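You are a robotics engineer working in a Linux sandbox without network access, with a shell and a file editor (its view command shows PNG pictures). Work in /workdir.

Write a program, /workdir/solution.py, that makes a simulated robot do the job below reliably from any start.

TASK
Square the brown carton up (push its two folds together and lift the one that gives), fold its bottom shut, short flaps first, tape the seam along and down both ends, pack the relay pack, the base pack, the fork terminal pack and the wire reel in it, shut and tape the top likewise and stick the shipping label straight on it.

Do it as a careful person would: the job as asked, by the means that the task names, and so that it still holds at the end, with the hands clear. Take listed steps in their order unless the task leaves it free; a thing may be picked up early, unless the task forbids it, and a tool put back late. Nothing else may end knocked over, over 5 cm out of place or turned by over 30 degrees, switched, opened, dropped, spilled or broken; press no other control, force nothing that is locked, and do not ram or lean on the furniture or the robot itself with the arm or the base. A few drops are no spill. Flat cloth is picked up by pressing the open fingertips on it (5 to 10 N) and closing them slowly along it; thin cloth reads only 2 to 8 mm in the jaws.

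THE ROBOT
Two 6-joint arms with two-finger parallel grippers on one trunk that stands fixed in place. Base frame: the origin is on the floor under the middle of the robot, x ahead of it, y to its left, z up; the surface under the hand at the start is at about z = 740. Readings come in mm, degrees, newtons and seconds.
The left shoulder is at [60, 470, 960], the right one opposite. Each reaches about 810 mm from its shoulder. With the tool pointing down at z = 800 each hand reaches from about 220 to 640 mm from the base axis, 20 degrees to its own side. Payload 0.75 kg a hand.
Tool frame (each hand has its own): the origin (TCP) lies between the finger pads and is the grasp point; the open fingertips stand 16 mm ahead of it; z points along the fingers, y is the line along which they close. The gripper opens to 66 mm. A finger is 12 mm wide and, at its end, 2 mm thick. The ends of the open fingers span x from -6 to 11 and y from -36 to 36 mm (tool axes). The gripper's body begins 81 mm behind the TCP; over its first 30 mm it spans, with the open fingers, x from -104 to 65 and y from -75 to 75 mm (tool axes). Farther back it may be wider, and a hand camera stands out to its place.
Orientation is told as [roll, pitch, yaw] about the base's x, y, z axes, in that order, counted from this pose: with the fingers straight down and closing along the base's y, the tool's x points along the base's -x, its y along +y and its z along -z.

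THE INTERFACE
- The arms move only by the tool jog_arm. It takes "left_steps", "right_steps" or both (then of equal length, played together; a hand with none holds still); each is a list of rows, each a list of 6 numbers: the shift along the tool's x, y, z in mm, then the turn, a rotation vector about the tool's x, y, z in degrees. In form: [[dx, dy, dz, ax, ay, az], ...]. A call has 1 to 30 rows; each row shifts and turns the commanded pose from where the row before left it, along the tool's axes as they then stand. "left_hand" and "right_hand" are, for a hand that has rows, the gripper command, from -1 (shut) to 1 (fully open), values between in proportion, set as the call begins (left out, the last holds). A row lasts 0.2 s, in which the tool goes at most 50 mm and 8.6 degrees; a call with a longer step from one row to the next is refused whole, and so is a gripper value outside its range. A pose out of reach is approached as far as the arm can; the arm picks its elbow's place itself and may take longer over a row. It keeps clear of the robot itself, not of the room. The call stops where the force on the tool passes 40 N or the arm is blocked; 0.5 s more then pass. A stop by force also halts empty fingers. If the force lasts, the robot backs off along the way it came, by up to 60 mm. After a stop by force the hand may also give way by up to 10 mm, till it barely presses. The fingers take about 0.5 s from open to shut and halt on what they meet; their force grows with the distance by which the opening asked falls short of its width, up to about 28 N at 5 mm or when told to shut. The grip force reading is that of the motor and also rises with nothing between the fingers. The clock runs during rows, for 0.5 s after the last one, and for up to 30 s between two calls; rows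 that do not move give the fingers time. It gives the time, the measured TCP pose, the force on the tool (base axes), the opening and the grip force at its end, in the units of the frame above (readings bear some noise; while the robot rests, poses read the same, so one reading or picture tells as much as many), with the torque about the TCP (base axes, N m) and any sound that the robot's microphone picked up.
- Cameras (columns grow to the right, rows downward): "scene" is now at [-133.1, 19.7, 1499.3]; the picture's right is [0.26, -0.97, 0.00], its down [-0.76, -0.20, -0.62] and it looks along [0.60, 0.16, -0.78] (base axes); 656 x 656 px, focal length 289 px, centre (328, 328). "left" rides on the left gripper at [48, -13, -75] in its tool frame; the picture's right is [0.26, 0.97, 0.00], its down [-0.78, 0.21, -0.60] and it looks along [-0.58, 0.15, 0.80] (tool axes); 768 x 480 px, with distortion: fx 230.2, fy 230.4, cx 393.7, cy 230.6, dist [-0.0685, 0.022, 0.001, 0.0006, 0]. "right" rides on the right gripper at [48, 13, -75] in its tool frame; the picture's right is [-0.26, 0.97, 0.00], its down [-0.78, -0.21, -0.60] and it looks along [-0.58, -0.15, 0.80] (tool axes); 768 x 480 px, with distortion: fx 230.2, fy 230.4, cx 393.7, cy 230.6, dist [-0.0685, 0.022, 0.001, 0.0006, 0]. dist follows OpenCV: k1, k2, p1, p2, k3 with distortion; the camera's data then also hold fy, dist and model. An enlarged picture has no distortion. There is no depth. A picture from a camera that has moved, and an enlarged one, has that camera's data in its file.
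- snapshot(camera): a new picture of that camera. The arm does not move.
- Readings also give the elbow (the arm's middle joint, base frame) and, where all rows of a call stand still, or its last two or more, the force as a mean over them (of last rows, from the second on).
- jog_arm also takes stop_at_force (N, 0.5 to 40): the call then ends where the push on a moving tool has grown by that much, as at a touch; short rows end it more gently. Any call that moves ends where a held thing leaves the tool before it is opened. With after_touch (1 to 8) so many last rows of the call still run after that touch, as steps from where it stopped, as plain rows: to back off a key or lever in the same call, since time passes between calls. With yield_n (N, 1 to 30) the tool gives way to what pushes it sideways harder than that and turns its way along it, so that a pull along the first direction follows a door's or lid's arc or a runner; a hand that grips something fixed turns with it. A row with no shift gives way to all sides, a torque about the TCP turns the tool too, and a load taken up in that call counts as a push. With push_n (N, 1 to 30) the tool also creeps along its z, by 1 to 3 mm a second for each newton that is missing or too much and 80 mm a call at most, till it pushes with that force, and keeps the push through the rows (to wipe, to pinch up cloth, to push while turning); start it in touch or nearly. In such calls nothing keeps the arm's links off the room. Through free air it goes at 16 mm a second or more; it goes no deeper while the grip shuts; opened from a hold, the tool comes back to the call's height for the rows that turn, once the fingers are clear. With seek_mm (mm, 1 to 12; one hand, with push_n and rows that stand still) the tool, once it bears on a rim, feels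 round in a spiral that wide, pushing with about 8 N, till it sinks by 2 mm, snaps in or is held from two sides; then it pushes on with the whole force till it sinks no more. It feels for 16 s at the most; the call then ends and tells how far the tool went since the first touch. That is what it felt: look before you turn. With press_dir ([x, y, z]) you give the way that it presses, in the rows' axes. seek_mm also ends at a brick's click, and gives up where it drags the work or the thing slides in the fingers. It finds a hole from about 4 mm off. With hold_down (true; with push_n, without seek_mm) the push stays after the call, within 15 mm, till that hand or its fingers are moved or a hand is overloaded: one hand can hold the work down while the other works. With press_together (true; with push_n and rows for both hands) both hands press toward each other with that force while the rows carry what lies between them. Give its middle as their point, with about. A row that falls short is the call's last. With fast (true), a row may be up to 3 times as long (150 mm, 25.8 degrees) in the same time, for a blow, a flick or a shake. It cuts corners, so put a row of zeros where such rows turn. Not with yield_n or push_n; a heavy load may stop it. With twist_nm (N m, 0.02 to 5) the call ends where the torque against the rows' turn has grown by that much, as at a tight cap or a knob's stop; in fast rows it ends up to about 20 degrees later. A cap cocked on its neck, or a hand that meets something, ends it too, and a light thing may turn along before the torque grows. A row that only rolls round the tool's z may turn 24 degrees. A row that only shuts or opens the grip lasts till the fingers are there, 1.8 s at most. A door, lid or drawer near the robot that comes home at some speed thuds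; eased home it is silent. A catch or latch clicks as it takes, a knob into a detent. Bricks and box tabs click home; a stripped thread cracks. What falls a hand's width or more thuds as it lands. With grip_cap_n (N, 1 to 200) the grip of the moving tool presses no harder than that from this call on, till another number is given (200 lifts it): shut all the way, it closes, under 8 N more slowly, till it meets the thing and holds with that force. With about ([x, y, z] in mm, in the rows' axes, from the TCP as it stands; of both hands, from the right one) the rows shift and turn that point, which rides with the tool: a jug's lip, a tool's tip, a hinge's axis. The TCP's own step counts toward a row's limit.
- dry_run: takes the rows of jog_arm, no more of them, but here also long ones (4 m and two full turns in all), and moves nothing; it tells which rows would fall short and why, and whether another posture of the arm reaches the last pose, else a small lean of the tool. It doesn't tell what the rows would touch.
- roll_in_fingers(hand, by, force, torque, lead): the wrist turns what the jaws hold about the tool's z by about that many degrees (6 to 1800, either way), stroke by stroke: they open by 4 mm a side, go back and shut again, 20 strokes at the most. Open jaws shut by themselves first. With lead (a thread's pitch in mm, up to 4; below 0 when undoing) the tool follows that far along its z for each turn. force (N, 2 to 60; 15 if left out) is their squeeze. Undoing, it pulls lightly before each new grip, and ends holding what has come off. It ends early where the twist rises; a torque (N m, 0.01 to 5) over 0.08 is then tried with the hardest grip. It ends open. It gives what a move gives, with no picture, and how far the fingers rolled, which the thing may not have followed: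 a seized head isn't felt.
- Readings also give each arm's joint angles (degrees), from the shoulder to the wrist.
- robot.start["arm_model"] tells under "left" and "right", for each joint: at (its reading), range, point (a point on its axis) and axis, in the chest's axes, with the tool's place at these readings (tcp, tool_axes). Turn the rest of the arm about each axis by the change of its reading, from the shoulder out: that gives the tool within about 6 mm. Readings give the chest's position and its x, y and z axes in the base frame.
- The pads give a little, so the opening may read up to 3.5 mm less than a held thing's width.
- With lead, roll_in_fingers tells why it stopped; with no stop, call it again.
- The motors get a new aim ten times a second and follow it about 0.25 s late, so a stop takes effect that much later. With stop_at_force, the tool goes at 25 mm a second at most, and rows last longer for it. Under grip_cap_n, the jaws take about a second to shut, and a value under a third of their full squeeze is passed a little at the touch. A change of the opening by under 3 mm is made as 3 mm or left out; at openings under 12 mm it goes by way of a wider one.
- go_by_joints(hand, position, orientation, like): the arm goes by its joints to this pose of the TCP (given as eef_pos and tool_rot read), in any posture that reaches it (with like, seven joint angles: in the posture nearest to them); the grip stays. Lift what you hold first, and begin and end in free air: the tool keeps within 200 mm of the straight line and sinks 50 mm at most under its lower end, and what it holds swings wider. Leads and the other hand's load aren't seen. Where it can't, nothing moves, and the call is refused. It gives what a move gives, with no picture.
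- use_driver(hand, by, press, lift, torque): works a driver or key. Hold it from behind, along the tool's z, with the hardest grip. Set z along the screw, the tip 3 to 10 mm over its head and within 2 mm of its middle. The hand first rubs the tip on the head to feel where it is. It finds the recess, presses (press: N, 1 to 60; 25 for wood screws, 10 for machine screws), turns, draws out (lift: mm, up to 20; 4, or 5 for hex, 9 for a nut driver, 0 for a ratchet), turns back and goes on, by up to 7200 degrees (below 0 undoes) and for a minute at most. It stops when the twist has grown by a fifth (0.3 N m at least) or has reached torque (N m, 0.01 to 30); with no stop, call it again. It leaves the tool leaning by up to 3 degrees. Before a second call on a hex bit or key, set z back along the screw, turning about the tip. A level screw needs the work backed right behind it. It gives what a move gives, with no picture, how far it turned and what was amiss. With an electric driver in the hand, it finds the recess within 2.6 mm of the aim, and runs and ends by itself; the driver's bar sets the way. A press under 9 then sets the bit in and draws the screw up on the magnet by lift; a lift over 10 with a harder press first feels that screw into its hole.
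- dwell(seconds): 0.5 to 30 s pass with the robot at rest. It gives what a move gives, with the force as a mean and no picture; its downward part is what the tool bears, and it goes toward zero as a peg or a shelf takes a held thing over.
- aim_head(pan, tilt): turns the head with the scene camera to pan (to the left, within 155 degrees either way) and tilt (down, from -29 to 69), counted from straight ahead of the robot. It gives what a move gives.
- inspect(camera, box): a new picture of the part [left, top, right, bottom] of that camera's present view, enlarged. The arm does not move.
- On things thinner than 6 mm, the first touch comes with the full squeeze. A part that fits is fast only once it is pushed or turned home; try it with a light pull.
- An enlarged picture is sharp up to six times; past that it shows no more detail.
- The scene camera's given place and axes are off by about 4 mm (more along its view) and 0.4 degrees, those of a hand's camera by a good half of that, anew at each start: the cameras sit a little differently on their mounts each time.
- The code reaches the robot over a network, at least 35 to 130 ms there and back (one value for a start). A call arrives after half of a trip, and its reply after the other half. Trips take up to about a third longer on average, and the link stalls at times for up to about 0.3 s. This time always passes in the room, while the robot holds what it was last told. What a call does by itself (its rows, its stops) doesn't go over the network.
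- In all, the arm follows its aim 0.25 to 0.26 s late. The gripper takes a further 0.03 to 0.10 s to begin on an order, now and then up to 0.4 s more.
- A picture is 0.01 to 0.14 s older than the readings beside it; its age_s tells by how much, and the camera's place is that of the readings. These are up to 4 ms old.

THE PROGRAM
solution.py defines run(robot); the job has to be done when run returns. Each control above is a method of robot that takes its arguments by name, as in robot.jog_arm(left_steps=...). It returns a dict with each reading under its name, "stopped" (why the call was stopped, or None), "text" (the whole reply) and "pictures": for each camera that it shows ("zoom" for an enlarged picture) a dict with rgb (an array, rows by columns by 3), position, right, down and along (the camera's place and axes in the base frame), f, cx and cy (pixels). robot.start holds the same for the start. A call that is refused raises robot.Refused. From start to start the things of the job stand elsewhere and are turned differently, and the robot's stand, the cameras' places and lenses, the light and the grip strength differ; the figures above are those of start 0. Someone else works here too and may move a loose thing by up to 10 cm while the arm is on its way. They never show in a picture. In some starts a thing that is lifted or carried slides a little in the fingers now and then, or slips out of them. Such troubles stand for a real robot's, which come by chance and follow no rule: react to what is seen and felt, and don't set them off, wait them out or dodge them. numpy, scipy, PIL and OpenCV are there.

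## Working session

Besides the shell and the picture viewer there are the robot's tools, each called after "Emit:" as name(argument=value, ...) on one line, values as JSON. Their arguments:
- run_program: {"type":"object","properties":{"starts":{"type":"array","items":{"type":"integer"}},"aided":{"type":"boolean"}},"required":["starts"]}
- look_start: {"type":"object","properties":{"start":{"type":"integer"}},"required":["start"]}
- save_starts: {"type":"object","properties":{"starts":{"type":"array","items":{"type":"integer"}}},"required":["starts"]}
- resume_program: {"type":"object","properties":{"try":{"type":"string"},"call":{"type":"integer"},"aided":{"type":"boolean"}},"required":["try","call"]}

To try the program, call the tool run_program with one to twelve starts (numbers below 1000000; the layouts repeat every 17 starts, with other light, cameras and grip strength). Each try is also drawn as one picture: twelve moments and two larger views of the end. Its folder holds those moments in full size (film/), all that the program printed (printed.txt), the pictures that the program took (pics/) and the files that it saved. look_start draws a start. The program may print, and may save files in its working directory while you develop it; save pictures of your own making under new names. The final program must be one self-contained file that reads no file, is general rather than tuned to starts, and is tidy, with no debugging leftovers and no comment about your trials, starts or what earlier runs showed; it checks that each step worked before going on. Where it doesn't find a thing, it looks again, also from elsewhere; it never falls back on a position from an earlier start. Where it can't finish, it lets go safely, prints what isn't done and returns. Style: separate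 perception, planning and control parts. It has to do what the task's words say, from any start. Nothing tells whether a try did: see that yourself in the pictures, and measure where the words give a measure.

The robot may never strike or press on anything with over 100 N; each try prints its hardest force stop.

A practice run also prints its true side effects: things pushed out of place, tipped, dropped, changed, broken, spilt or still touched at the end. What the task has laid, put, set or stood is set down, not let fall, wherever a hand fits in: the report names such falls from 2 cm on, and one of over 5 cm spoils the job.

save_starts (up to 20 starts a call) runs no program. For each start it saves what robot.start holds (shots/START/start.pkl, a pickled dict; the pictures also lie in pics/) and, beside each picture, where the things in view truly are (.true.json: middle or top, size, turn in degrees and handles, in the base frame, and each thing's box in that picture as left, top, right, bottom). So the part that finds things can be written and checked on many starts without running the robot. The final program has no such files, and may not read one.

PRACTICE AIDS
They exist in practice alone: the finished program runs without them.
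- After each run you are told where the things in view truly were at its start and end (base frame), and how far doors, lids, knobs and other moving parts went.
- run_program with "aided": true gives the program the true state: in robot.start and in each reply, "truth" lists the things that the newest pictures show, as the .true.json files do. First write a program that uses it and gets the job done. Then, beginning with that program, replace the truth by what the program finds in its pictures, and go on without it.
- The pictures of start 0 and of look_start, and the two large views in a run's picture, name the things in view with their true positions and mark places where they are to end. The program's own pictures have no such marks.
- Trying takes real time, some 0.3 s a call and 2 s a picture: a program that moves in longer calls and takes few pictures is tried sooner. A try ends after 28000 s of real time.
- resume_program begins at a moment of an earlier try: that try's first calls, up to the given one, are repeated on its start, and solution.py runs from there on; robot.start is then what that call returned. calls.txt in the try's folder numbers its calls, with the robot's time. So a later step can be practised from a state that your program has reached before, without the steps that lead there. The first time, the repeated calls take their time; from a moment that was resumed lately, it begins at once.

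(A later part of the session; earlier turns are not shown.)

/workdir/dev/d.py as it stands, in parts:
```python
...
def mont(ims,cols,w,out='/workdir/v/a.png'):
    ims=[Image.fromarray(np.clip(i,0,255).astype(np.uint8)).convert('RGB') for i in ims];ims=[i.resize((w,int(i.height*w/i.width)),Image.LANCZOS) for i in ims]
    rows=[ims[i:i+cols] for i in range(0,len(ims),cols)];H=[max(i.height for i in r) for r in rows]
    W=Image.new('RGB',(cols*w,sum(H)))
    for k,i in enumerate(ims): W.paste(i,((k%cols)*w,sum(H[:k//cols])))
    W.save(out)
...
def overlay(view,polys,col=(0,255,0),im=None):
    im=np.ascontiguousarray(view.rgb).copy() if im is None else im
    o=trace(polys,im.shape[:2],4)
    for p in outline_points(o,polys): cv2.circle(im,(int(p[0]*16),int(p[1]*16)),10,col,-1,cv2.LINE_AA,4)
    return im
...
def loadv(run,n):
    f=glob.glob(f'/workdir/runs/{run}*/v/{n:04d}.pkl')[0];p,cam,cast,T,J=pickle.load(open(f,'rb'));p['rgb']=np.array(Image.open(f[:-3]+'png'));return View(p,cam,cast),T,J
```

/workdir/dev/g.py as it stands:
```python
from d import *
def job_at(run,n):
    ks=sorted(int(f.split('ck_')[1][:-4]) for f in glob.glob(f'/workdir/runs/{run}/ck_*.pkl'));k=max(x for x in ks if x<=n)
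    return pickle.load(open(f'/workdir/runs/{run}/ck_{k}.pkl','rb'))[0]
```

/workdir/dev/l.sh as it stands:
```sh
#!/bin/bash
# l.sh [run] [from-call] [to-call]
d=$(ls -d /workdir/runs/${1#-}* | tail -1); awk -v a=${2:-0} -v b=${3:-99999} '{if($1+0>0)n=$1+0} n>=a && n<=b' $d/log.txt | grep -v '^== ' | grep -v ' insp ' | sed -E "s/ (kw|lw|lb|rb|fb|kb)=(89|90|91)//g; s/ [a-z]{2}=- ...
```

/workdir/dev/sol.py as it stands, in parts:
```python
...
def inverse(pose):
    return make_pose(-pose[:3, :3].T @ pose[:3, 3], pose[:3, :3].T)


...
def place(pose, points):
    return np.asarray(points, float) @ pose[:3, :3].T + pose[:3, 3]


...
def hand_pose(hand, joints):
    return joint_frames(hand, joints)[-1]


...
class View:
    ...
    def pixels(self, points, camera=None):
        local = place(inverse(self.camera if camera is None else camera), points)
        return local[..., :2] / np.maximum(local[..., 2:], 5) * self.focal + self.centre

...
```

Emit:
run_program(starts=[110,111,122,131,130,135,112], aided=true)

```text
start 110: the program ran to its end; ended at 709 s after 316 calls; force stops 0; side effects: none; picture: runs/104_start110/film.png
truly, at the start (base frame, mm): brown carton middle [481.0, -288.0, 742.0], turned -61.0 degrees; relay pack middle [367.0, -64.0, 759.0], turned -46.0 degrees; brown carton inside top [442.0, -309.0, 818.0], turned -61.0 degrees; base pack middle [334.0, 59.0, 757.0], turned 152.0 degrees; fork terminal pack middle [491.0, -82.0, 755.0], turned -110.0 degrees; wire reel middle [426.0, 81.0, 758.0], turned -173.0 degrees; shipping label middle [606.0, -61.0, 815.0], turned -92.0 degrees; brown carton left bottom flap middle [390.0, -298.0, 748.0], turned to 0.0 degrees (shut 90.0, open 0.0); brown carton front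 bottom flap middle [403.0, -331.0, 742.0], turned to 0.0 degrees (shut 90.0, open 0.0); brown carton left wall middle [464.0, -257.0, 748.0], turned to 2.0 degrees (shut 90.0, open 0.0); brown carton back bottom flap middle [475.0, -462.0, 751.0], turned to 0.0 degrees (shut 90.0, open 0.0); brown carton left top flap middle [539.0, -216.0, 748.0], turned to 0.0 degrees (shut 90.0, open 0.0); brown carton back wall middle [553.0, -419.0, 751.0], turned to 178.0 degrees (shut 90.0, open 0.0); brown carton front top flap middle [559.0, -245.0, 742.0], turned to 0.0 degrees (shut 90.0, open 0.0); brown carton back top flap middle [631.0, -376.0, 751.0], turned to -0.0 degrees (shut 90.0, open 0.0); red tape gun middle [510.0, -655.0, 769.0], turned 13.0 degrees
truly, at the end (base frame, mm): brown carton middle [362.0, -160.0, 866.0], turned -21.0 degrees; relay pack middle [502.0, 233.0, 759.0], turned -90.0 degrees; brown carton inside top [390.0, -88.0, 911.0], turned -21.0 degrees; base pack middle [401.0, 228.0, 757.0], turned 90.0 degrees; fork terminal pack middle [599.0, 231.0, 755.0], turned 89.0 degrees; wire reel middle [314.0, 230.0, 758.0], turned -173.0 degrees; shipping label middle [606.0, -61.0, 815.0], turned -92.0 degrees; red tape gun middle [504.0, -660.0, 769.0], turned 12.0 degrees; brown carton front bottom flap middle [376.0, -124.0, 917.0], turned to 90.3 degrees (shut 90.0, open 0.0)
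truly, parts that move: brown carton left bottom flap turns from 90 (shut) to 0 (open) degrees: 0 at the start, 0 to 141.9 on the way, 90 at the end; brown carton front bottom flap turns from 90 (shut) to 0 (open) degrees: 0 at the start, -1.4 to 90.4 on the way, 90.3 at the end; brown carton left wall turns from 90 (shut) to 0 (open) degrees: 2 at the start, 2 to 135 on the way, 89.1 at the end; brown carton back bottom flap turns from 90 (shut) to 0 (open) degrees: 0 at the start, -1.4 to 90.3 on the way, 90.3 at the end; brown carton left top flap turns from 90 (shut) to 0 (open) degrees: 0 at the start, 0 to 0 on the way, -0 at the end; brown carton back wall turns from 90 (shut) to 0 (open) degrees: 178 at the start, 45 to 178 on the way, 90.9 at the end; brown carton front top flap turns from 90 (shut) to 0 (open) degrees: 0 at the start, 0 to 6.6 on the way, 1.2 at the end; brown carton back top flap turns from 90 (shut) to 0 (open) degrees: -0 at the start, -0.8 to 1.6 on the way, 1.3 at the end
DONE
0:0, 1:80,92,104,117,131,145, 2:151,157,163, 3:164,190, 4:191,203, 5:204,225, 6:226,239, 7:240, 8:256,313, end 316 699s

start 111: the program ran to its end; ended at 1216 s after 552 calls; force stops 1, the hardest at 40 N; side effects: none; picture: runs/104_start111/film.png
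truly, at the start (base frame, mm): brown carton middle [319.0, -131.0, 742.0], turned -85.0 degrees; relay pack middle [319.0, 125.0, 759.0], turned 112.0 degrees; brown carton inside top [275.0, -135.0, 818.0], turned -85.0 degrees; base pack middle [349.0, 268.0, 757.0], turned -25.0 degrees; fork terminal pack middle [437.0, 69.0, 755.0], turned -109.0 degrees; wire reel middle [583.0, -3.0, 758.0], turned -156.0 degrees; shipping label middle [556.0, 141.0, 815.0], turned -88.0 degrees; label feeder middle [582.0, 142.0, 777.0], turned -88.0 degrees; brown carton back wall middle [333.0, -280.0, 751.0], turned to 178.0 degrees (shut 90.0, open 0.0); brown carton back top flap middle [422.0, -271.0, 751.0], turned to 0.0 degrees (shut 90.0, open 0.0); brown carton back bottom flap middle [245.0, -288.0, 751.0], turned to 0.0 degrees (shut 90.0, open 0.0); brown carton front top flap middle [407.0, -122.0, 742.0], turned to 0.0 degrees (shut 90.0, open 0.0); brown carton left wall middle [316.0, -96.0, 748.0], turned to 2.0 degrees (shut 90.0, open 0.0); brown carton left top flap middle [400.0, -88.0, 748.0], turned to 0.0 degrees (shut 90.0, open 0.0); brown carton front bottom flap middle [231.0, -139.0, 742.0], turned to 0.0 degrees (shut 90.0, open 0.0); brown carton left bottom flap middle [231.0, -104.0, 748.0], turned to 0.0 degrees (shut 90.0, open 0.0)
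truly, at the end (base frame, mm): brown carton middle [335.0, -133.0, 866.0], turned -11.0 degrees; relay pack middle [346.0, 387.0, 759.0], turned 90.0 degrees; brown carton inside top [350.0, -57.0, 911.0], turned -11.0 degrees; base pack middle [277.0, 319.0, 757.0], turned -90.0 degrees; fork terminal pack middle [418.0, 314.0, 755.0], turned -90.0 degrees; wire reel middle [479.0, 377.0, 758.0], turned -126.0 degrees; shipping label middle [556.0, 141.0, 815.0], turned -88.0 degrees; red tape gun middle [432.0, -567.0, 769.0], turned 25.0 degrees
truly, parts that move: brown carton back wall turns from 90 (shut) to 0 (open) degrees: 178 at the start, 45 to 178 on the way, 90.2 at the end; brown carton back top flap turns from 90 (shut) to 0 (open) degrees: 0 at the start, -2.8 to 2 on the way, 1.6 at the end; brown carton back bottom flap turns from 90 (shut) to 0 (open) degrees: 0 at the start, -1.7 to 90.7 on the way, 90.4 at the end; brown carton front top flap turns from 90 (shut) to 0 (open) degrees: 0 at the start, -0.5 to 7.4 on the way, 0.5 at the end; brown carton left wall turns from 90 (shut) to 0 (open) degrees: 2 at the start, 2 to 135 on the way, 89.8 at the end; brown carton left top flap turns from 90 (shut) to 0 (open) degrees: 0 at the start, 0 to 0 on the way, 0 at the end; brown carton front bottom flap turns from 90 (shut) to 0 (open) degrees: 0 at the start, -0.2 to 90.7 on the way, 90.4 at the end; brown carton left bottom flap turns from 90 (shut) to 0 (open) degrees: 0 at the start, 0 to 148 on the way, 91.9 at the end
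setback 161 a hand was stopped on its way draw_carton_in:1987 f:119 move:1665
setback 343 the tape gun is not between the fingers tape:2148 take_gun:2171 take:1725
DONE
0:0, 1:82,94,106,121,135,150, 2:156,169,176, 3:177,203, 4:204,216, 5:217,237, 6:238,252, 7:253, 8:269,327,352,416,480,549, end 552 1263s

start 122: the program ran to its end; ended at 747 s after 333 calls; force stops 0; side effects: none; picture: runs/104_start122/film.png
truly, at the start (base frame, mm): brown carton middle [380.0, -163.0, 742.0], turned -78.0 degrees; relay pack middle [371.0, 99.0, 759.0], turned 137.0 degrees; brown carton inside top [336.0, -173.0, 818.0], turned -78.0 degrees; base pack middle [404.0, 235.0, 757.0], turned -19.0 degrees; fork terminal pack middle [476.0, 25.0, 755.0], turned -6.0 degrees; wire reel middle [504.0, 302.0, 758.0], turned -151.0 degrees; shipping label middle [600.0, 140.0, 815.0], turned -70.0 degrees; brown carton left wall middle [373.0, -129.0, 748.0], turned to 2.0 degrees (shut 90.0, open 0.0); brown carton left bottom flap middle [289.0, -147.0, 748.0], turned to 0.0 degrees (shut 90.0, open 0.0); brown carton front bottom flap middle [293.0, -182.0, 742.0], turned to 0.0 degrees (shut 90.0, open 0.0); brown carton left top flap middle [456.0, -111.0, 748.0], turned to 0.0 degrees (shut 90.0, open 0.0); brown carton front top flap middle [467.0, -145.0, 742.0], turned to 0.0 degrees (shut 90.0, open 0.0); brown carton back wall middle [411.0, -310.0, 751.0], turned to 178.0 degrees (shut 90.0, open 0.0); brown carton back bottom flap middle [324.0, -329.0, 751.0], turned to 0.0 degrees (shut 90.0, open 0.0); brown carton back top flap middle [498.0, -292.0, 751.0], turned to 0.0 degrees (shut 90.0, open 0.0); carton leaflet middle [764.0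, -186.0, 873.0], turned -106.0 degrees
truly, at the end (base frame, mm): brown carton middle [350.0, -124.0, 866.0], turned -24.0 degrees; relay pack middle [465.0, 379.0, 759.0], turned 90.0 degrees; brown carton inside top [382.0, -55.0, 911.0], turned -24.0 degrees; base pack middle [399.0, 314.0, 757.0], turned -90.0 degrees; fork terminal pack middle [542.0, 315.0, 755.0], turned 89.0 degrees; wire reel middle [318.0, 320.0, 758.0], turned -152.0 degrees; shipping label middle [600.0, 140.0, 815.0], turned -70.0 degrees; red tape gun middle [533.0, -516.0, 769.0], turned -9.0 degrees
truly, parts that move: brown carton left wall turns from 90 (shut) to 0 (open) degrees: 2 at the start, 2 to 135 on the way, 90.6 at the end; brown carton left bottom flap turns from 90 (shut) to 0 (open) degrees: 0 at the start, 0 to 144.2 on the way, 90.4 at the end; brown carton front bottom flap turns from 90 (shut) to 0 (open) degrees: 0 at the start, -1.4 to 90.5 on the way, 90.4 at the end; brown carton left top flap turns from 90 (shut) to 0 (open) degrees: 0 at the start, 0 to 0 on the way, 0 at the end; brown carton front top flap turns from 90 (shut) to 0 (open) degrees: 0 at the start, -1.1 to 3.3 on the way, 1.1 at the end; brown carton back wall turns from 90 (shut) to 0 (open) degrees: 178 at the start, 45 to 178 on the way, 89.4 at the end; brown carton back bottom flap turns from 90 (shut) to 0 (open) degrees: 0 at the start, -1.4 to 89.9 on the way, 89.9 at the end; brown carton back top flap turns from 90 (shut) to 0 (open) degrees: 0 at the start, 0 to 3.9 on the way, 1.3 at the end
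setback 252 something slipped from the fingers tape:2148 take_gun:2173 f:119
DONE
0:0, 1:82,93,105,120,133, 2:139,145,151, 3:152,179, 4:180,191, 5:192,212, 6:213,227, 7:228, 8:245,260,330, end 333 740s

start 131: the program ran to its end; ended at 884 s after 401 calls; force stops 0; side effects: none; picture: runs/104_start131/film.png
truly, at the start (base frame, mm): brown carton middle [362.0, -249.0, 742.0], turned -81.0 degrees; relay pack middle [332.0, -56.0, 759.0], turned -85.0 degrees; brown carton inside top [318.0, -256.0, 818.0], turned -81.0 degrees; base pack middle [356.0, 39.0, 757.0], turned -93.0 degrees; fork terminal pack middle [455.0, -35.0, 755.0], turned -87.0 degrees; wire reel middle [327.0, 144.0, 758.0], turned 130.0 degrees; shipping label middle [527.0, 74.0, 815.0], turned -89.0 degrees; brown carton left wall middle [357.0, -215.0, 748.0], turned to 2.0 degrees (shut 90.0, open 0.0); brown carton left bottom flap middle [273.0, -227.0, 748.0], turned to 0.0 degrees (shut 90.0, open 0.0); brown carton back wall middle [384.0, -397.0, 751.0], turned to 178.0 degrees (shut 90.0, open 0.0); brown carton back bottom flap middle [296.0, -411.0, 751.0], turned to 0.0 degrees (shut 90.0, open 0.0); label feeder middle [553.0, 74.0, 777.0], turned -89.0 degrees; brown carton left top flap middle [440.0, -202.0, 748.0], turned to 0.0 degrees (shut 90.0, open 0.0); brown carton back top flap middle [472.0, -384.0, 751.0], turned to 0.0 degrees (shut 90.0, open 0.0); brown carton front bottom flap middle [274.0, -263.0, 742.0], turned to 0.0 degrees (shut 90.0, open 0.0); brown carton front top flap middle [450.0, -236.0, 742.0], turned to 0.0 degrees (shut 90.0, open 0.0)
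truly, at the end (base frame, mm): brown carton middle [306.0, -124.0, 866.0], turned -15.0 degrees; relay pack middle [520.0, 282.0, 759.0], turned -90.0 degrees; brown carton inside top [326.0, -50.0, 911.0], turned -15.0 degrees; base pack middle [350.0, 277.0, 757.0], turned -90.0 degrees; fork terminal pack middle [427.0, 281.0, 755.0], turned 90.0 degrees; wire reel middle [266.0, 277.0, 758.0], turned 130.0 degrees; shipping label middle [527.0, 74.0, 815.0], turned -89.0 degrees; red tape gun middle [446.0, -626.0, 769.0], turned -9.0 degrees
truly, parts that move: brown carton left wall turns from 90 (shut) to 0 (open) degrees: 2 at the start, 2 to 135 on the way, 89.5 at the end; brown carton left bottom flap turns from 90 (shut) to 0 (open) degrees: 0 at the start, 0 to 147.2 on the way, 93.2 at the end; brown carton back wall turns from 90 (shut) to 0 (open) degrees: 178 at the start, 45 to 178 on the way, 90.5 at the end; brown carton back bottom flap turns from 90 (shut) to 0 (open) degrees: 0 at the start, -1.4 to 89.7 on the way, 89.6 at the end; brown carton left top flap turns from 90 (shut) to 0 (open) degrees: 0 at the start, 0 to 0 on the way, 0 at the end; brown carton back top flap turns from 90 (shut) to 0 (open) degrees: 0 at the start, -2.4 to 2 on the way, 2 at the end; brown carton front bottom flap turns from 90 (shut) to 0 (open) degrees: 0 at the start, -1.4 to 90.7 on the way, 90.5 at the end; brown carton front top flap turns from 90 (shut) to 0 (open) degrees: 0 at the start, -1 to 4.9 on the way, 0.3 at the end
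setback 129 the fork terminal pack was moved make_room:1967 take_item:1951
DONE
0:0, 1:80,91,104,121,133,146,159, 2:165,171,177, 3:178,204, 4:205,218, 5:219,239, 6:240,253, 7:254, 8:270,332,398, end 401 878s

start 130: the program ran to its end; ended at 682 s after 305 calls; force stops 0; side effects: none; picture: runs/104_start130/film.png
truly, at the start (base frame, mm): brown carton middle [383.0, -163.0, 742.0], turned -88.0 degrees; relay pack middle [385.0, 180.0, 759.0], turned -170.0 degrees; brown carton inside top [338.0, -165.0, 818.0], turned -88.0 degrees; base pack middle [305.0, 193.0, 757.0], turned -1.0 degrees; fork terminal pack middle [342.0, 51.0, 755.0], turned -112.0 degrees; wire reel middle [492.0, 17.0, 758.0], turned 99.0 degrees; shipping label middle [509.0, 136.0, 815.0], turned -75.0 degrees; brown carton left bottom flap middle [297.0, -131.0, 748.0], turned to 0.0 degrees (shut 90.0, open 0.0); brown carton front bottom flap middle [294.0, -166.0, 742.0], turned to 0.0 degrees (shut 90.0, open 0.0); brown carton left wall middle [382.0, -128.0, 748.0], turned to 2.0 degrees (shut 90.0, open 0.0); brown carton back bottom flap middle [298.0, -316.0, 751.0], turned to 0.0 degrees (shut 90.0, open 0.0); brown carton left top flap middle [467.0, -126.0, 748.0], turned to 0.0 degrees (shut 90.0, open 0.0); label feeder middle [534.0, 143.0, 777.0], turned -75.0 degrees; brown carton front top flap middle [472.0, -161.0, 742.0], turned to 0.0 degrees (shut 90.0, open 0.0); brown carton back wall middle [387.0, -313.0, 751.0], turned to 178.0 degrees (shut 90.0, open 0.0); brown carton back top flap middle [476.0, -310.0, 751.0], turned to 0.0 degrees (shut 90.0, open 0.0)
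truly, at the end (base frame, mm): brown carton middle [297.0, -175.0, 866.0], turned -17.0 degrees; relay pack middle [389.0, 313.0, 759.0], turned -91.0 degrees; brown carton inside top [319.0, -102.0, 911.0], turned -17.0 degrees; base pack middle [288.0, 315.0, 757.0], turned -90.0 degrees; fork terminal pack middle [485.0, 309.0, 755.0], turned -91.0 degrees; wire reel middle [562.0, 311.0, 758.0], turned -171.0 degrees; shipping label middle [509.0, 136.0, 815.0], turned -75.0 degrees; red tape gun middle [517.0, -608.0, 769.0], turned 13.0 degrees; brown carton front bottom flap middle [308.0, -139.0, 917.0], turned to 90.3 degrees (shut 90.0, open 0.0); brown carton right bottom flap middle [392.0, -123.0, 913.0], turned to 90.9 degrees (shut 90.0, open 0.0)
truly, parts that move: brown carton left bottom flap turns from 90 (shut) to 0 (open) degrees: 0 at the start, 0 to 148.8 on the way, 90.9 at the end; brown carton front bottom flap turns from 90 (shut) to 0 (open) degrees: 0 at the start, -1.2 to 90.4 on the way, 90.3 at the end; brown carton left wall turns from 90 (shut) to 0 (open) degrees: 2 at the start, 2 to 135 on the way, 88.5 at the end; brown carton back bottom flap turns from 90 (shut) to 0 (open) degrees: 0 at the start, -0.9 to 90.4 on the way, 90.3 at the end; brown carton left top flap turns from 90 (shut) to 0 (open) degrees: 0 at the start, 0 to 0 on the way, -0 at the end; brown carton front top flap turns from 90 (shut) to 0 (open) degrees: 0 at the start, -1.3 to 6.5 on the way, 2 at the end; brown carton back wall turns from 90 (shut) to 0 (open) degrees: 178 at the start, 45 to 178 on the way, 91.5 at the end; brown carton back top flap turns from 90 (shut) to 0 (open) degrees: 0 at the start, -2.8 to 1.8 on the way, 0.6 at the end
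DONE
0:0, 1:82,93,105,117,132, 2:138,143,149, 3:150,177, 4:178,190, 5:191,212, 6:213,226, 7:227, 8:242,302, end 305 691s

start 135: the program ran to its end; ended at 706 s after 312 calls; force stops 0; side effects: none; picture: runs/104_start135/film.png
truly, at the start (base frame, mm): brown carton middle [352.0, -179.0, 742.0], turned -93.0 degrees; relay pack middle [304.0, 82.0, 759.0], turned -95.0 degrees; brown carton inside top [308.0, -177.0, 818.0], turned -93.0 degrees; base pack middle [403.0, 233.0, 757.0], turned 103.0 degrees; fork terminal pack middle [414.0, 15.0, 755.0], turned 156.0 degrees; wire reel middle [525.0, 138.0, 758.0], turned -33.0 degrees; shipping label middle [514.0, 19.0, 815.0], turned -89.0 degrees; brown carton back top flap middle [433.0, -334.0, 751.0], turned to 0.0 degrees (shut 90.0, open 0.0); brown carton back wall middle [345.0, -329.0, 751.0], turned to 178.0 degrees (shut 90.0, open 0.0); brown carton front top flap middle [441.0, -184.0, 742.0], turned to 0.0 degrees (shut 90.0, open 0.0); brown carton left top flap middle [439.0, -149.0, 748.0], turned to 0.0 degrees (shut 90.0, open 0.0); brown carton left wall middle [354.0, -144.0, 748.0], turned to 2.0 degrees (shut 90.0, open 0.0); brown carton back bottom flap middle [256.0, -325.0, 751.0], turned to 0.0 degrees (shut 90.0, open 0.0); label feeder middle [540.0, 19.0, 777.0], turned -89.0 degrees; brown carton front bottom flap middle [264.0, -175.0, 742.0], turned to 0.0 degrees (shut 90.0, open 0.0); brown carton left bottom flap middle [269.0, -140.0, 748.0], turned to 0.0 degrees (shut 90.0, open 0.0)
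truly, at the end (base frame, mm): brown carton middle [307.0, -159.0, 866.0], turned -17.0 degrees; relay pack middle [448.0, 315.0, 759.0], turned -91.0 degrees; brown carton inside top [329.0, -86.0, 911.0], turned -17.0 degrees; base pack middle [282.0, 316.0, 757.0], turned 90.0 degrees; fork terminal pack middle [537.0, 313.0, 755.0], turned 90.0 degrees; wire reel middle [361.0, 315.0, 758.0], turned -94.0 degrees; shipping label middle [514.0, 19.0, 815.0], turned -89.0 degrees; red tape gun middle [417.0, -541.0, 769.0], turned 17.0 degrees; brown carton front bottom flap middle [318.0, -123.0, 917.0], turned to 90.4 degrees (shut 90.0, open 0.0)
truly, parts that move: brown carton back top flap turns from 90 (shut) to 0 (open) degrees: 0 at the start, -2.4 to 1.7 on the way, 0.5 at the end; brown carton back wall turns from 90 (shut) to 0 (open) degrees: 178 at the start, 45 to 178 on the way, 90.8 at the end; brown carton front top flap turns from 90 (shut) to 0 (open) degrees: 0 at the start, -0.5 to 5.4 on the way, 2 at the end; brown carton left top flap turns from 90 (shut) to 0 (open) degrees: 0 at the start, 0 to 0 on the way, 0 at the end; brown carton left wall turns from 90 (shut) to 0 (open) degrees: 2 at the start, 2 to 135 on the way, 89.2 at the end; brown carton back bottom flap turns from 90 (shut) to 0 (open) degrees: 0 at the start, -0.3 to 90.3 on the way, 90.3 at the end; brown carton front bottom flap turns from 90 (shut) to 0 (open) degrees: 0 at the start, 0 to 90.6 on the way, 90.4 at the end; brown carton left bottom flap turns from 90 (shut) to 0 (open) degrees: 0 at the start, 0 to 145.3 on the way, 92.3 at the end
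DONE
0:0, 1:82,93,106,117,130,141, 2:147,153,159, 3:160,188, 4:189,202, 5:203,223, 6:224,237, 7:238, 8:253,309, end 312 686s

start 112: the program ran to its end; ended at 641 s after 287 calls; force stops 0; side effects: none; picture: runs/104_start112/film.png
truly, at the start (base frame, mm): brown carton middle [475.0, -16.0, 742.0], turned -96.0 degrees; relay pack middle [403.0, 147.0, 759.0], turned -83.0 degrees; brown carton inside top [430.0, -11.0, 818.0], turned -96.0 degrees; base pack middle [348.0, 294.0, 757.0], turned -166.0 degrees; fork terminal pack middle [436.0, 254.0, 755.0], turned -13.0 degrees; wire reel middle [490.0, 353.0, 758.0], turned 61.0 degrees; shipping label middle [575.0, 216.0, 815.0], turned -96.0 degrees; brown carton front bottom flap middle [386.0, -6.0, 742.0], turned to 0.0 degrees (shut 90.0, open 0.0); brown carton left bottom flap middle [394.0, 28.0, 748.0], turned to 0.0 degrees (shut 90.0, open 0.0); brown carton back bottom flap middle [371.0, -156.0, 751.0], turned to 0.0 degrees (shut 90.0, open 0.0); brown carton left wall middle [479.0, 19.0, 748.0], turned to 2.0 degrees (shut 90.0, open 0.0); brown carton back wall middle [459.0, -165.0, 751.0], turned to 178.0 degrees (shut 90.0, open 0.0); label feeder middle [601.0, 214.0, 777.0], turned -96.0 degrees; brown carton left top flap middle [563.0, 10.0, 748.0], turned to 0.0 degrees (shut 90.0, open 0.0); brown carton front top flap middle [563.0, -25.0, 742.0], turned to 0.0 degrees (shut 90.0, open 0.0); brown carton back top flap middle [547.0, -174.0, 751.0], turned to 0.0 degrees (shut 90.0, open 0.0)
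truly, at the end (base frame, mm): brown carton middle [369.0, -125.0, 866.0], turned -21.0 degrees; relay pack middle [403.0, 413.0, 759.0], turned -90.0 degrees; brown carton inside top [396.0, -53.0, 911.0], turned -21.0 degrees; base pack middle [326.0, 317.0, 757.0], turned -90.0 degrees; fork terminal pack middle [316.0, 411.0, 755.0], turned -90.0 degrees; wire reel middle [490.0, 353.0, 758.0], turned 61.0 degrees; shipping label middle [575.0, 216.0, 815.0], turned -96.0 degrees; red tape gun middle [469.0, -421.0, 769.0], turned 3.0 degrees
truly, parts that move: brown carton front bottom flap turns from 90 (shut) to 0 (open) degrees: 0 at the start, -1.4 to 90.5 on the way, 90.3 at the end; brown carton left bottom flap turns from 90 (shut) to 0 (open) degrees: 0 at the start, 0 to 146.5 on the way, 90 at the end; brown carton back bottom flap turns from 90 (shut) to 0 (open) degrees: 0 at the start, -1.7 to 89.9 on the way, 89.9 at the end; brown carton left wall turns from 90 (shut) to 0 (open) degrees: 2 at the start, 2 to 135 on the way, 90.2 at the end; brown carton back wall turns from 90 (shut) to 0 (open) degrees: 178 at the start, 45 to 178 on the way, 89.8 at the end; brown carton left top flap turns from 90 (shut) to 0 (open) degrees: 0 at the start, 0 to 0 on the way, 0 at the end; brown carton front top flap turns from 90 (shut) to 0 (open) degrees: 0 at the start, -1.1 to 4.8 on the way, 1 at the end; brown carton back top flap turns from 90 (shut) to 0 (open) degrees: 0 at the start, -1.5 to 2.1 on the way, 0.7 at the end
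DONE
0:0, 1:82,94,107,118, 2:124,130, 3:131,159, 4:160,172, 5:173,194, 6:195,209, 7:210, 8:226,283, end 286 667s
```

```bash
cd /workdir; cat > /tmp/t.py <<'E'
import re,glob,sys
for f in sorted(glob.glob(f'/workdir/runs/{sys.argv[1]}*/log.txt')):
    L=open(f).read().split('\n');o=[];last=''
    for i,l in enumerate(L):
        if 'rol[' in l: last=l
        if 'gun in the hand' in l and ' roll:' in last:
            e=re.search(r'rol\[([^]]*)\]',last)[1].split();t=re.search(r'TRUE\[([^]]*)\]',last);t=t[1].split() if t else '???'
            s=re.search(r'SEEN \[([^]]*)\]',L[i+1]);s=[x.rstrip('.') for x in s[1].split()] if s else '???'
            if int(e[0])>130 and int(e[2])<0: o.append('\n  ')
            o.append(f"{e[0]}: y{e[1]}/{s[1]}/{t[1]} z{e[2]}/{s[2]}/{t[2]} {l.split()[-1][1:]}|")
    print(f.split('/')[-2][-3:],*o)
E
python3 /tmp/t.py 104; for f in runs/104_*; do echo $(grep "carry_between_hands" $f/log.txt | grep -o " t[0-9]* k.*\| t[0-9]*$" | cut -c1-10 | tail -3| tr '\n' '|'); done | tr '\n' ' '
```

```text
110 
   139: y-4/-3/-4 z-45/-42/-43 .69| 129: y-3/5/10 z34/30/32 .75| 98: y-9/?/-2 z41/?/47 .56| 54: y-8/?/-4 z-2/?/15 .37| -117: y-3/?/0 z-8/?/15 .44| -141: y2/10/7 z-15/-12/-5 .68| -135: y2/?/-1 z47/?/46 .52|
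111 
   141: y-5/-3/-2 z-45/-45/-48 .83| 127: y-2/-8/4 z34/28/26 .80| 98: y1/-2/1 z41/41/44 .69| 57: y1/?/-2 z0/?/14 .44| -116: y1/?/-14 z-5/?/16 .48| -141: y4/?/-9 z-14/?/-27 .21| -136: y4/?/-15 z47/?/26 .55| 
   139: y1/2/4 z-42/-45/-45 .83| 134: y2/9/11 z40/33/31 .87| 97: y-1/10/8 z38/40/41 .60| 57: y-3/?/0 z0/?/17 .50| -110: y0/?/-4 z-5/?/14 .48| -141: y6/?/-6 z-15/?/-24 .25| -135: y6/?/-15 z49/?/31 .48| 
   141: y-9/-8/-5 z-44/-46/-46 .74| 132: y-6/4/7 z37/30/29 .86| 98: y-12/0/-4 z39/51/41 .66| 57: y-13/?/-6 z2/?/15 .59| -114: y-11/?/-10 z-3/?/16 .43| -141: y-4/?/-4 z-15/?/-8 .20| -135: y-3/?/-4 z51/?/52 .54| 
   139: y5/6/5 z-45/-47/-47 .82| 129: y6/12/12 z38/32/31 .89| 98: y3/10/8 z41/40/44 .69| 57: y3/-0/7 z3/14/15 .61| -111: y5/?/5 z-2/?/15 .38| -141: y11/?/10 z-14/?/-10 .31| -136: y13/?/6 z48/?/48 .50|
112 
   138: y-4/1/-2 z-46/-45/-44 .64| 128: y-4/-1/7 z35/27/30 .77| 97: y-5/?/1 z40/?/44 .39| 57: y-6/?/-4 z0/?/14 .38| -112: y-2/?/1 z-6/?/16 .30| -139: y2/?/3 z-17/?/-15 .64| -134: y3/?/-3 z48/?/44 .45|
122 
   139: y-5/-1/-1 z-45/-45/-45 .76| 129: y-3/5/13 z35/26/31 .62| 99: y-11/?/2 z41/?/51 .40| 53: y-11/?/-2 z-3/?/14 .43| -118: y-7/?/2 z-8/?/16 .44| -141: y1/?/2 z-16/?/-12 .56| -134: y2/?/-8 z50/?/44 .53|
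130 
   137: y-3/-3/-1 z-44/-41/-39 .77| 128: y-3/-0/0 z32/29/34 .83| 100: y-4/9/2 z41/40/48 .82| 60: y-2/0/4 z8/10/15 .60| -107: y-1/?/7 z4/?/16 .55| -142: y3/?/2 z-15/?/-15 .17| -135: y2/?/-1 z50/?/49 .54|
131 
   139: y-2/-1/2 z-43/-44/-40 .77| 131: y-3/6/7 z34/28/31 .79| 98: y-9/3/-13 z40/30/31 .69| 58: y-8/?/-16 z5/?/15 .45| -110: y-4/?/-26 z-1/?/15 .37| -140: y2/?/-37 z-15/?/-43 .55| -139: y4/?/-36 z50/?/23 .59| 
   141: y-5/6/-2 z-44/-43/-40 .66| 132: y-4/4/12 z33/24/29 .84| 99: y-8/7/3 z42/47/50 .68| 55: y-8/?/0 z-1/?/16 .56| -115: y-4/?/-6 z-4/?/17 .44| -142: y2/?/-1 z-16/?/-9 .30| -135: y2/?/-16 z50/?/41 .49|
135 
   139: y-3/-4/-4 z-43/-41/-40 .82| 130: y-3/-1/2 z36/29/33 .80| 99: y-1/6/1 z42/42/43 .67| 56: y-3/?/-2 z1/?/14 .53| -111: y-2/?/-3 z-3/?/14 .51| -141: y2/?/-3 z-15/?/-18 .25| -135: y3/?/-1 z49/?/40 .49|
t62 kw=90| t90 kw=90| t90 kw=90| t61 kw=88| t90 kw=89| t90 kw=89| t62 kw=90| t90 kt=1 | t90 kw=90| t61 kw=89| t90 kt=1 | t90 kw=90| t50 kw=90| t90 kt=1 | t90 kw=94| t56 kw=89| t90 kt=2 | t90 kw=88| t56 kw=90| t90 kt=2 | t90 kw=88| 
```

```bash
cd /workdir/dev; cat > gv.py <<'E'
"""held-gun views with truth: (run, n, est roller, true roller, view, hand pose, truth)"""
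from g import *
import re
def gun_views(pat):
    for f in sorted(glob.glob(f'/workdir/runs/{pat}*/log.txt')):
        L=open(f).read().split('\n');last='';run=f.split('/')[-2]
        for l in L:
            if 'rol[' in l: last=l
            if 'gun in the hand' in l:
                n=int(last.split()[0])+1;e=np.array(re.search(r'rol\[([^]]*)\]',last)[1].split(),float);t=re.search(r'TRUE\[([^]]*)\]',last)
                if t: yield run,n,last.split()[3],e,np.array(t[1].split(),float)
E
cat > /tmp/t.py <<'E'
import sys;sys.path.insert(0,'/workdir/dev')
from gv import *
ims=[]
for run,n,w,e,t in gun_views('104_start131'):
    if 'roll' in w and len(ims)<6 and e[0]<135:
        v,T,J=loadv(run,n);G=hand_pose('right',J['right'])@inverse(GUN_HANGING)
        ims.append(overlay(v,v.pixels(place(G,GUN_WITH_TAPE))));print(n,e,t)
mont(ims,3,440)
E
python3 /tmp/t.py; cd ..; bash dev/l.sh 104_start131 276 322 | grep rol | sed 's/ q\[[^]]*\]//; s/ C\[.*t90//; s/  */ /g;s/ jog_//' | cut -c1-135
```

```text
295 [131.  -3.  34.] [128.   7.  31.]
301 [98. -9. 40.] [ 89. -13.  31.]
304 [58. -8.  5.] [ 64. -16.  15.]
309 [-110.   -4.   -1.] [-101.  -26.   15.]
312 [-140.    2.  -15.] [-165.  -37.  -43.]
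316 [-139.    4.   50.] [-164.  -36.   23.]
280 t621 take_gun:2173 r[ 399 -644 111] o21 rol[ 412 -551 -130] TRUE[ 420 -532 -129] d4 lean63/27 ft=5 lb=97
281 t622 take_gun:2174 r[ 399 -644 112] o21 rol[ 412 -551 -129] TRUE[ 421 -531 -128] d4 lean63/27 ft=5 lb=97
282 t624 take_gun:2177 r[ 401 -646 192] o21 rol[ 415 -554 -48] TRUE[ 423 -533 -46] d4 lean63/27 ft=5 lb=97
283 t631 show_gun:2193 r[ 289 -249 378] o21 rol[ 21 -213 17] TRUE[ 31 -219 18] d2 lean1/-7 ft=5 lb=97
284 t633 show_gun:2193 r[ 297 -238 379] o21 rol[ -8 -189 21] TRUE[ 0 -193 21] d2 lean-1/-12 ft=5 lb=97
286 t635 show_gun:2193 r[ 300 -234 382] o21 rol[ -7 -188 21] TRUE[ -8 -187 24] d-1 lean-1/-12 lb=97 rb=96
288 t637 run_tape:2207 r[ 295 -224 430] o21 rol[ -9 -188 67] TRUE[ -10 -187 71] d-0 lean-1/0 lb=97 rb=96
289 t641 run_tape:2208 r[491 -88 409] o21 rol[143 -3 46] TRUE[138 0 48] d-0 lean-1/-0 lb=97 rb=96
290 t644 roll:2229 r[491 -88 316] o21 rol[143 -5 -46] TRUE[136 -2 -44] d-0 lean-0/-0 lb=97 rb=96
291 t645 roll:2230 r[488 -84 320] o21 rol[139 -2 -43] TRUE[135 2 -40] d-0 lean-1/1 lb=97 rb=96
293 t647 roll:2233 l[266 -54 188] o51 r[469 -80 317] o23 rol[111 -3 -44] TRUE[126 3 -46] d6 lean-1/-0 lb=97 rb=96 heard: rip
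294 t652 roll:2235 l[265 -55 188] o50 r[480 -82 396] o21 rol[131 -3 34] TRUE[128 7 31] d1 lean-2/1 lb=97 rb=96 heard: rip
296 t655 show_gun:2193 r[464 -66 412] o21 rol[116 3 50] TRUE[114 15 47] d1 lean-3/12 lb=97 rb=96
298 t661 run_tape:2212 r[280 -33 344] o20 rol[101 -9 45] TRUE[ 92 -12 36] d-2 lean0/0 lb=97 rb=96
299 t662 roll:2229 r[280 -32 345] o20 rol[101 -8 46] TRUE[ 92 -12 36] d-2 lean0/0 lb=97 rb=96
300 t663 roll:2230 r[279 -33 343] o20 rol[98 -9 40] TRUE[ 89 -13 31] d-2 lean0/0 lb=97 rb=96
302 t666 roll:2233 l[265 -55 187] o50 r[275 -29 315] o22 rol[90 -4 8] TRUE[ 95 -11 16] d4 lean-1/-0 lb=97 rb=96 heard: rip
303 t669 roll:2235 l[265 -55 187] o50 r[245 -22 312] o22 rol[58 -8 5] TRUE[ 64 -16 15] d5 lean0/-1 lb=97 rb=96 heard: rip
306 t675 roll:2233 l[325 -7 187] o50 r[241 -19 309] o22 rol[55 -4 3] TRUE[ 63 -17 16] d6 lean-0/-1 lb=97 rb=96
307 t682 roll:2235 l[326 -7 188] o50 r[ 84 28 306] o23 rol[-110 -4 -1] TRUE[-101 -26 15] d7 lean1/-3 lb=96 rb=95 heard: snap
308 t683 roll:2235 l[326 -7 188] o50 r[ 84 28 305] o23 rol[-110 -4 -1] TRUE[-101 -26 15] d7 lean1/-3 lb=96 rb=95
310 t687 roll:2229 r[ 34 48 264] o20 rol[-140 3 -13] TRUE[-167 -35 -42] d-9 lean3/-7 lb=96 rb=95
311 t688 roll:2230 r[ 35 48 262] o20 rol[-140 2 -15] TRUE[-165 -37 -43] d-8 lean3/-7 lb=96 rb=95
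313 t690 roll:2233 l[313 -10 187] o50 r[ 63 42 260] o20 rol[-108 -2 -12] TRUE[-133 -41 -39] d-8 lean3/-9 ft=3 lb=96
314 t697 roll:2235 l[322 -8 187] o50 r[ 35 48 326] o20 rol[-139 4 50] TRUE[-164 -37 22] d-8 lean3/-7 lb=95
315 t698 roll:2235 l[322 -8 187] o50 r[ 35 48 326] o20 rol[-139 4 50] TRUE[-164 -36 23] d-8 lean3/-7 lb=95
320 t708 run_tape:2222 r[223 -5 372] o20 rol[37 3 69] TRUE[ 7 -34 45] d-8 lean4/-6 lb=95
321 t713 run_tape:2223 r[ 289 -220 433] o20 rol[ -19 -183 72] TRUE[ -40 -208 76] d-5 lean3/0 lb=95
322 t715 tape:2155 r[ 291 -222 434] o20 rol[ -13 -186 72] TRUE[ -33 -211 75] d-5 lean4/0 lb=95
```

View /workdir/v/a.png

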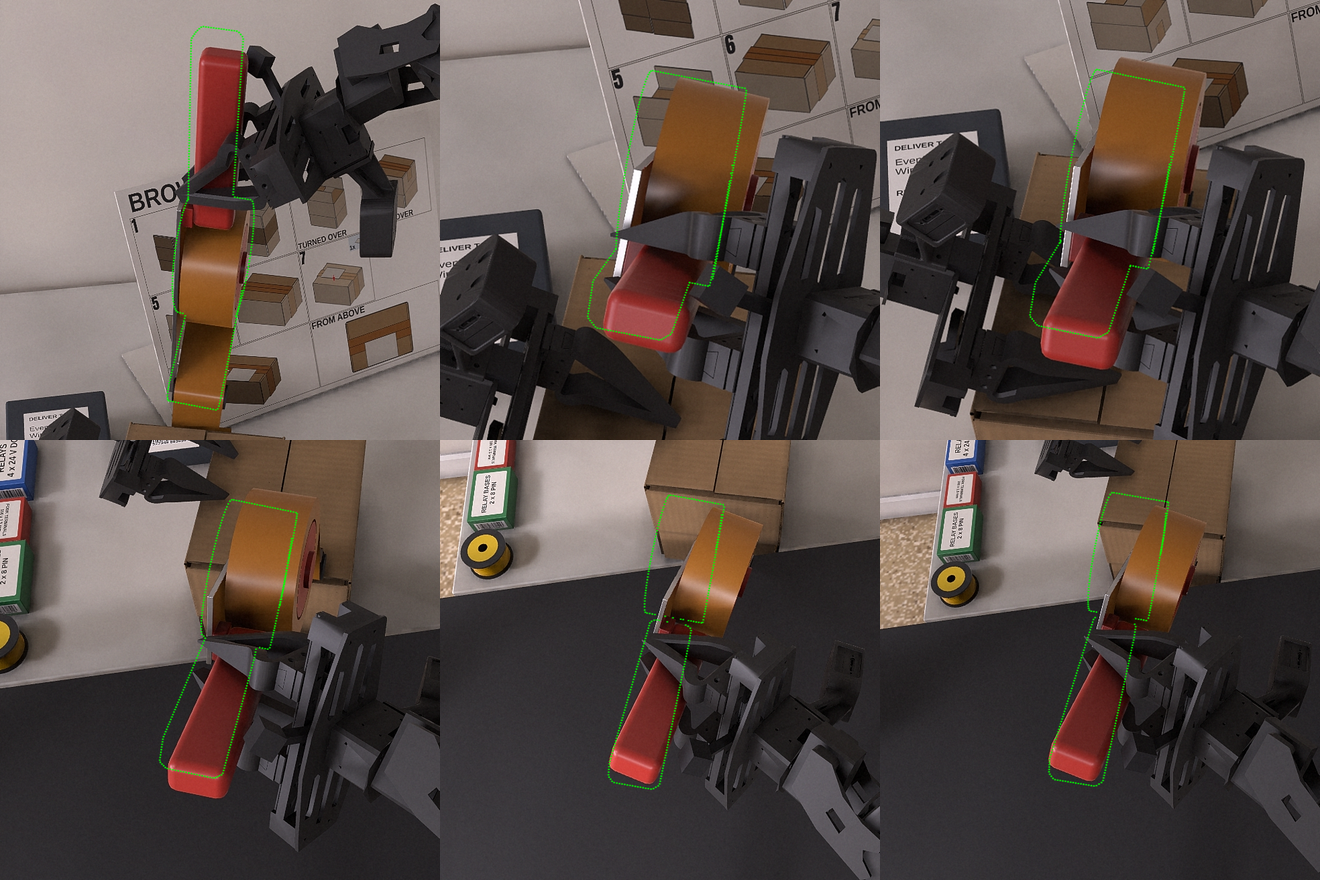

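```bash
cd /workdir; cat > dev/gh.py <<'E'
"""one line per take of the gun"""
import re,glob,sys
rows=[]
for f in sorted(glob.glob(f'/workdir/runs/{sys.argv[1]}*/log.txt')):
    cur=None;prev=''
    for l in open(f):
        m=re.search(r'take_gun:\d+ +r\[([^]]*)\] o(\d+)',l)
        if m and int(m[2])<30 and 'rol[' not in l:
            cur=dict(run=f.split('/')[-2][:3]+'/'+f.split('/')[-2][-3:],n=l.split()[0],z=int(m[1].split()[2]),o=[],d=[],dy=[]);rows.append(cur)
        if cur is None: continue
        m=re.search(r'in the hand \[([^]]*)\]',l)
        if m: cur.setdefault('fit',[round(float(x)) for x in m[1].split()])
        m=re.search(r'(roll|run_tape):.* o(\d+) rol\[([^]]*)\].*TRUE\[([^]]*)\] d(\S+)',l)
        if m:
            cur['o'].append(int(m[2]));cur['d'].append(int(m[5]))
            if int(m[3].split()[0])<-100: cur['dy'].append(int(m[4].split()[1])-int(m[3].split()[1]))
rows=[r for r in rows if r['dy']]
for r in sorted(rows,key=lambda r:r['z']): print(f"{r['run']} z{r['z']} o{min(r['o'])} d{min(r['d'])} dy{min(r['dy'])} {r['fit'][0]},{r['fit'][2]},{r['fit'][5]}",end=' | ')
E
python3 dev/gh.py '10[234]'
```

```text
103/135 z3 o22 d-5 dy-15 5,-2,1 | 102/104 z4 o22 d-1 dy-9 3,3,2 | 102/105 z4 o20 d-1 dy-1 1,8,0 | 102/115 z4 o22 d-1 dy-7 -2,1,0 | 103/133 z4 o22 d-2 dy-1 10,-4,1 | 104/131 z4 o20 d-9 dy-41 2,3,3 | 102/107 z5 o22 d-2 dy0 13,0,1 | 102/112 z5 o22 d0 dy-15 1,0,1 | 102/115 z5 o22 d-2 dy-8 -1,0,0 | 102/117 z5 o22 d0 dy-8 8,-2,1 | 102/118 z5 o22 d0 dy3 9,-6,1 | 102/118 z5 o22 d0 dy-17 8,-2,1 | 102/123 z5 o22 d0 dy-6 6,-4,1 | 103/123 z5 o22 d-1 dy-2 6,-4,0 | 103/124 z5 o22 d0 dy5 9,2,1 | 103/135 z5 o22 d-3 dy-7 4,-4,1 | 103/135 z5 o22 d0 dy-4 3,-3,1 | 103/136 z5 o22 d0 dy-2 -1,2,0 | 103/137 z5 o22 d-2 dy2 9,-2,1 | 103/137 z5 o22 d0 dy5 9,-2,1 | 104/122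 z5 o21 d-1 dy-12 1,5,1 | 104/131 z5 o21 d-1 dy-19 1,2,0 | 104/135 z5 o22 d-3 dy-7 7,-4,1 | 102/104 z6 o22 d-1 dy-9 2,1,1 | 102/105 z6 o22 d0 dy-7 2,5,2 | 102/107 z6 o22 d-2 dy2 13,0,1 | 102/109 z6 o22 d-3 dy-9 8,-3,0 | 102/109 z6 o22 d-1 dy-7 8,-3,1 | 102/110 z6 o22 d-1 dy-21 3,3,1 | 102/110 z6 o22 d-1 dy-22 3,3,1 | 102/110 z6 o22 d-1 dy-17 4,2,1 | 102/110 z6 o22 d-2 dy-13 5,2,1 | 102/112 z6 o22 d0 dy-22 1,-1,1 | 102/117 z6 o22 d0 dy-6 9,-2,1 | 102/123 z6 o22 d-2 dy-10 7,-5,1 | 103/108 z6 o22 d-2 dy-1 5,1,1 | 103/123 z6 o22 d-2 dy-5 11,-8,1 | 103/124 z6 o22 d-4 dy-1 9,1,1 | 103/130 z6 o22 d-1 dy1 13,-5,0 | 103/133 z6 o22 d-2 dy-2 8,-5,1 | 104/110 z6 o22 d-1 dy-3 1,3,1 | 104/112 z6 o22 d0 dy-6 2,-1,1 | 104/130 z6 o22 d-1 dy-3 8,1,1 | 103/108 z7 o22 d-2 dy-6 6,0,1 | 103/111 z8 o20 d-7 dy-30 -2,3,5 | 103/111 z8 o21 d-6 dy-25 -3,4,4 | 103/111 z8 o19 d-8 dy-47 -1,5,4 | 104/111 z8 o22 d-8 dy-19 -4,3,0 | 104/111 z8 o21 d-7 dy-21 -5,4,0 | 104/111 z8 o22 d-1 dy-5 -6,3,0 | 104/111 z8 o22 d-1 dy-8 -4,2,0 | 103/111 z9 o21 d-7 dy-15 -4,3,0 | 103/111 z9 o19 d-1 dy-20 -3,2,0 | 103/111 z9 o20 d-7 dy-16 -3,3,0 | 103/111 z9 o22 d0 dy-6 -1,3,0 | 
```

```bash
cd /workdir; bash dev/l.sh 104_start111 156 177 | cut -c1-260 | grep -v back_off; bash dev/l.sh 104_start111 340 345 | cut -c1-120;  bash dev/l.sh 104_start122 249 256 | cut -c1-220; bash dev/l.sh 103_start135 386 396 | cut -c1-200
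```

```text
   fit reel [481.7 377.   -1.9] 1.00 1.00
   fit lying carton [ 319.  -133.1    5.1    2.2] 0.68 1.00
160 t295 jog_ draw_carton_in:1986  l[313 -84  33] o66 r[ 337 -325   36] o66 C[ 319 -131  742] y-85 t0
161 t297 jog_ draw_carton_in:1987  l[312 -79  17] o66 r[ 336 -325   15] o66 C[ 320 -131  744] y-84 t1 stopped in row 9 (right hand): the force on the tool passed its limit at 40 N (the readi
SETBACK a hand was stopped on its way
   fit lying carton [ 319.  -133.5    5.7    2.2] 0.67 1.00
173 t321 jog_ draw_carton_in:1986  l[313 -83  35] o66 r[ 341 -323   35] o66 C[ 319 -131  742] y-84 t0
174 t328 jog_ draw_carton_in:1987  l[339  45  32] o66 r[ 335 -198   34] o66 C[339  -7 742] y-91 t0
175 t329 jog_ draw_carton_in:1987  l[338  44  32] o66 r[ 336 -199   34] o66 C[339  -7 742] y-91 t0
176 t331 jog_ draw_carton_in:1988  l[338  42 154] o66 r[ 335 -201  151] o66 C[339  -7 742] y-91 t0
   fit lying carton [339.1  -9.1  -0.8   2.3] 0.55 1.00
340 t755 jog_ take_gun:2166  r[ 399 -604   65] o56 lb=95 rb=95
   fit tape gun [ 435.6 -570.6   22.2] 0.71 0.91
342 t758 jog_ take_gun:2170  r[ 397 -604    7] o56 lb=95 rb=95
343 t762 jog_ take_gun:2171  r[ 398 -605    8] o26 lb=95 rb=95
SETBACK the tape gun is not between the fingers
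344 t764 jog_ back_off:1899  l[273 -57 188] o66 lb=95 rb=95 left hand out of reach, approached as far as the arm can: ro
345 t765 jog_ back_off:1899  l[273 -57 188] o66 lb=95 rb=95
   fit tape gun [ 536.8 -514.5   -8.1] 0.60 0.75
250 t549 jog_ take_gun:2170  r[ 487 -524    5] o55 ft=3
251 t552 jog_ take_gun:2171  r[ 488 -524    5] o22 ft=3
252 t556 jog_ take_gun:2173  r[ 494 -523  103] o2 rol[ 474 -370 -134] q[-4 46  0] TRUE[ 465 -391 -154] d1 lean85/2 ft=3 stopped in row 12 (right hand): the held thing left the tool; the comm
SETBACK something slipped from the fingers
253 t557 jog_ back_off:1899  l[317 -46 196] o66 fb=82 ft=3 kb=81
254 t560 jog_ back_off:1899  l[323 -21 320] o66 fb=53 kb=53 lb=88
   fit carton [313.9   2.6   1.5  90.3   1.  -42.5   0.  -42.5] 0.71 1.00
   fit red pack [539.3 316.4   0.9] 1.00 1.00
389 t886 jog_ take_item:1934  l[539 316  86] o66 C[315 -75 792] y-179 t90 kt=-42
   fit red pack [539.2 316.3   0.9] 1.00 1.00
391 t890 jog_ take_item:1938  l[540 316   9] o66 C[315 -75 792] y-179 t90 kt=-42
392 t894 jog_ take_item:1939  l[540 316  10] o45 C[315 -75 792] y-179 t90 kt=-42
393 t896 jog_ pack:2254  l[540 316  85] o19 C[315 -75 792] y-179 t90 kt=-42 stopped in row 5 (left hand): the held thing left the tool; the commanded pose is now the measured one
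SETBACK something slipped from the fingers
394 t898 jog_ back_off:1885  l[540 315  88] o39 C[315 -75 792] y-179 t90 kt=-42
395 t901 jog_ back_off:1885  l[538 317 293] o39 C[315 -75 792] y-179 t90 kt=-42
```

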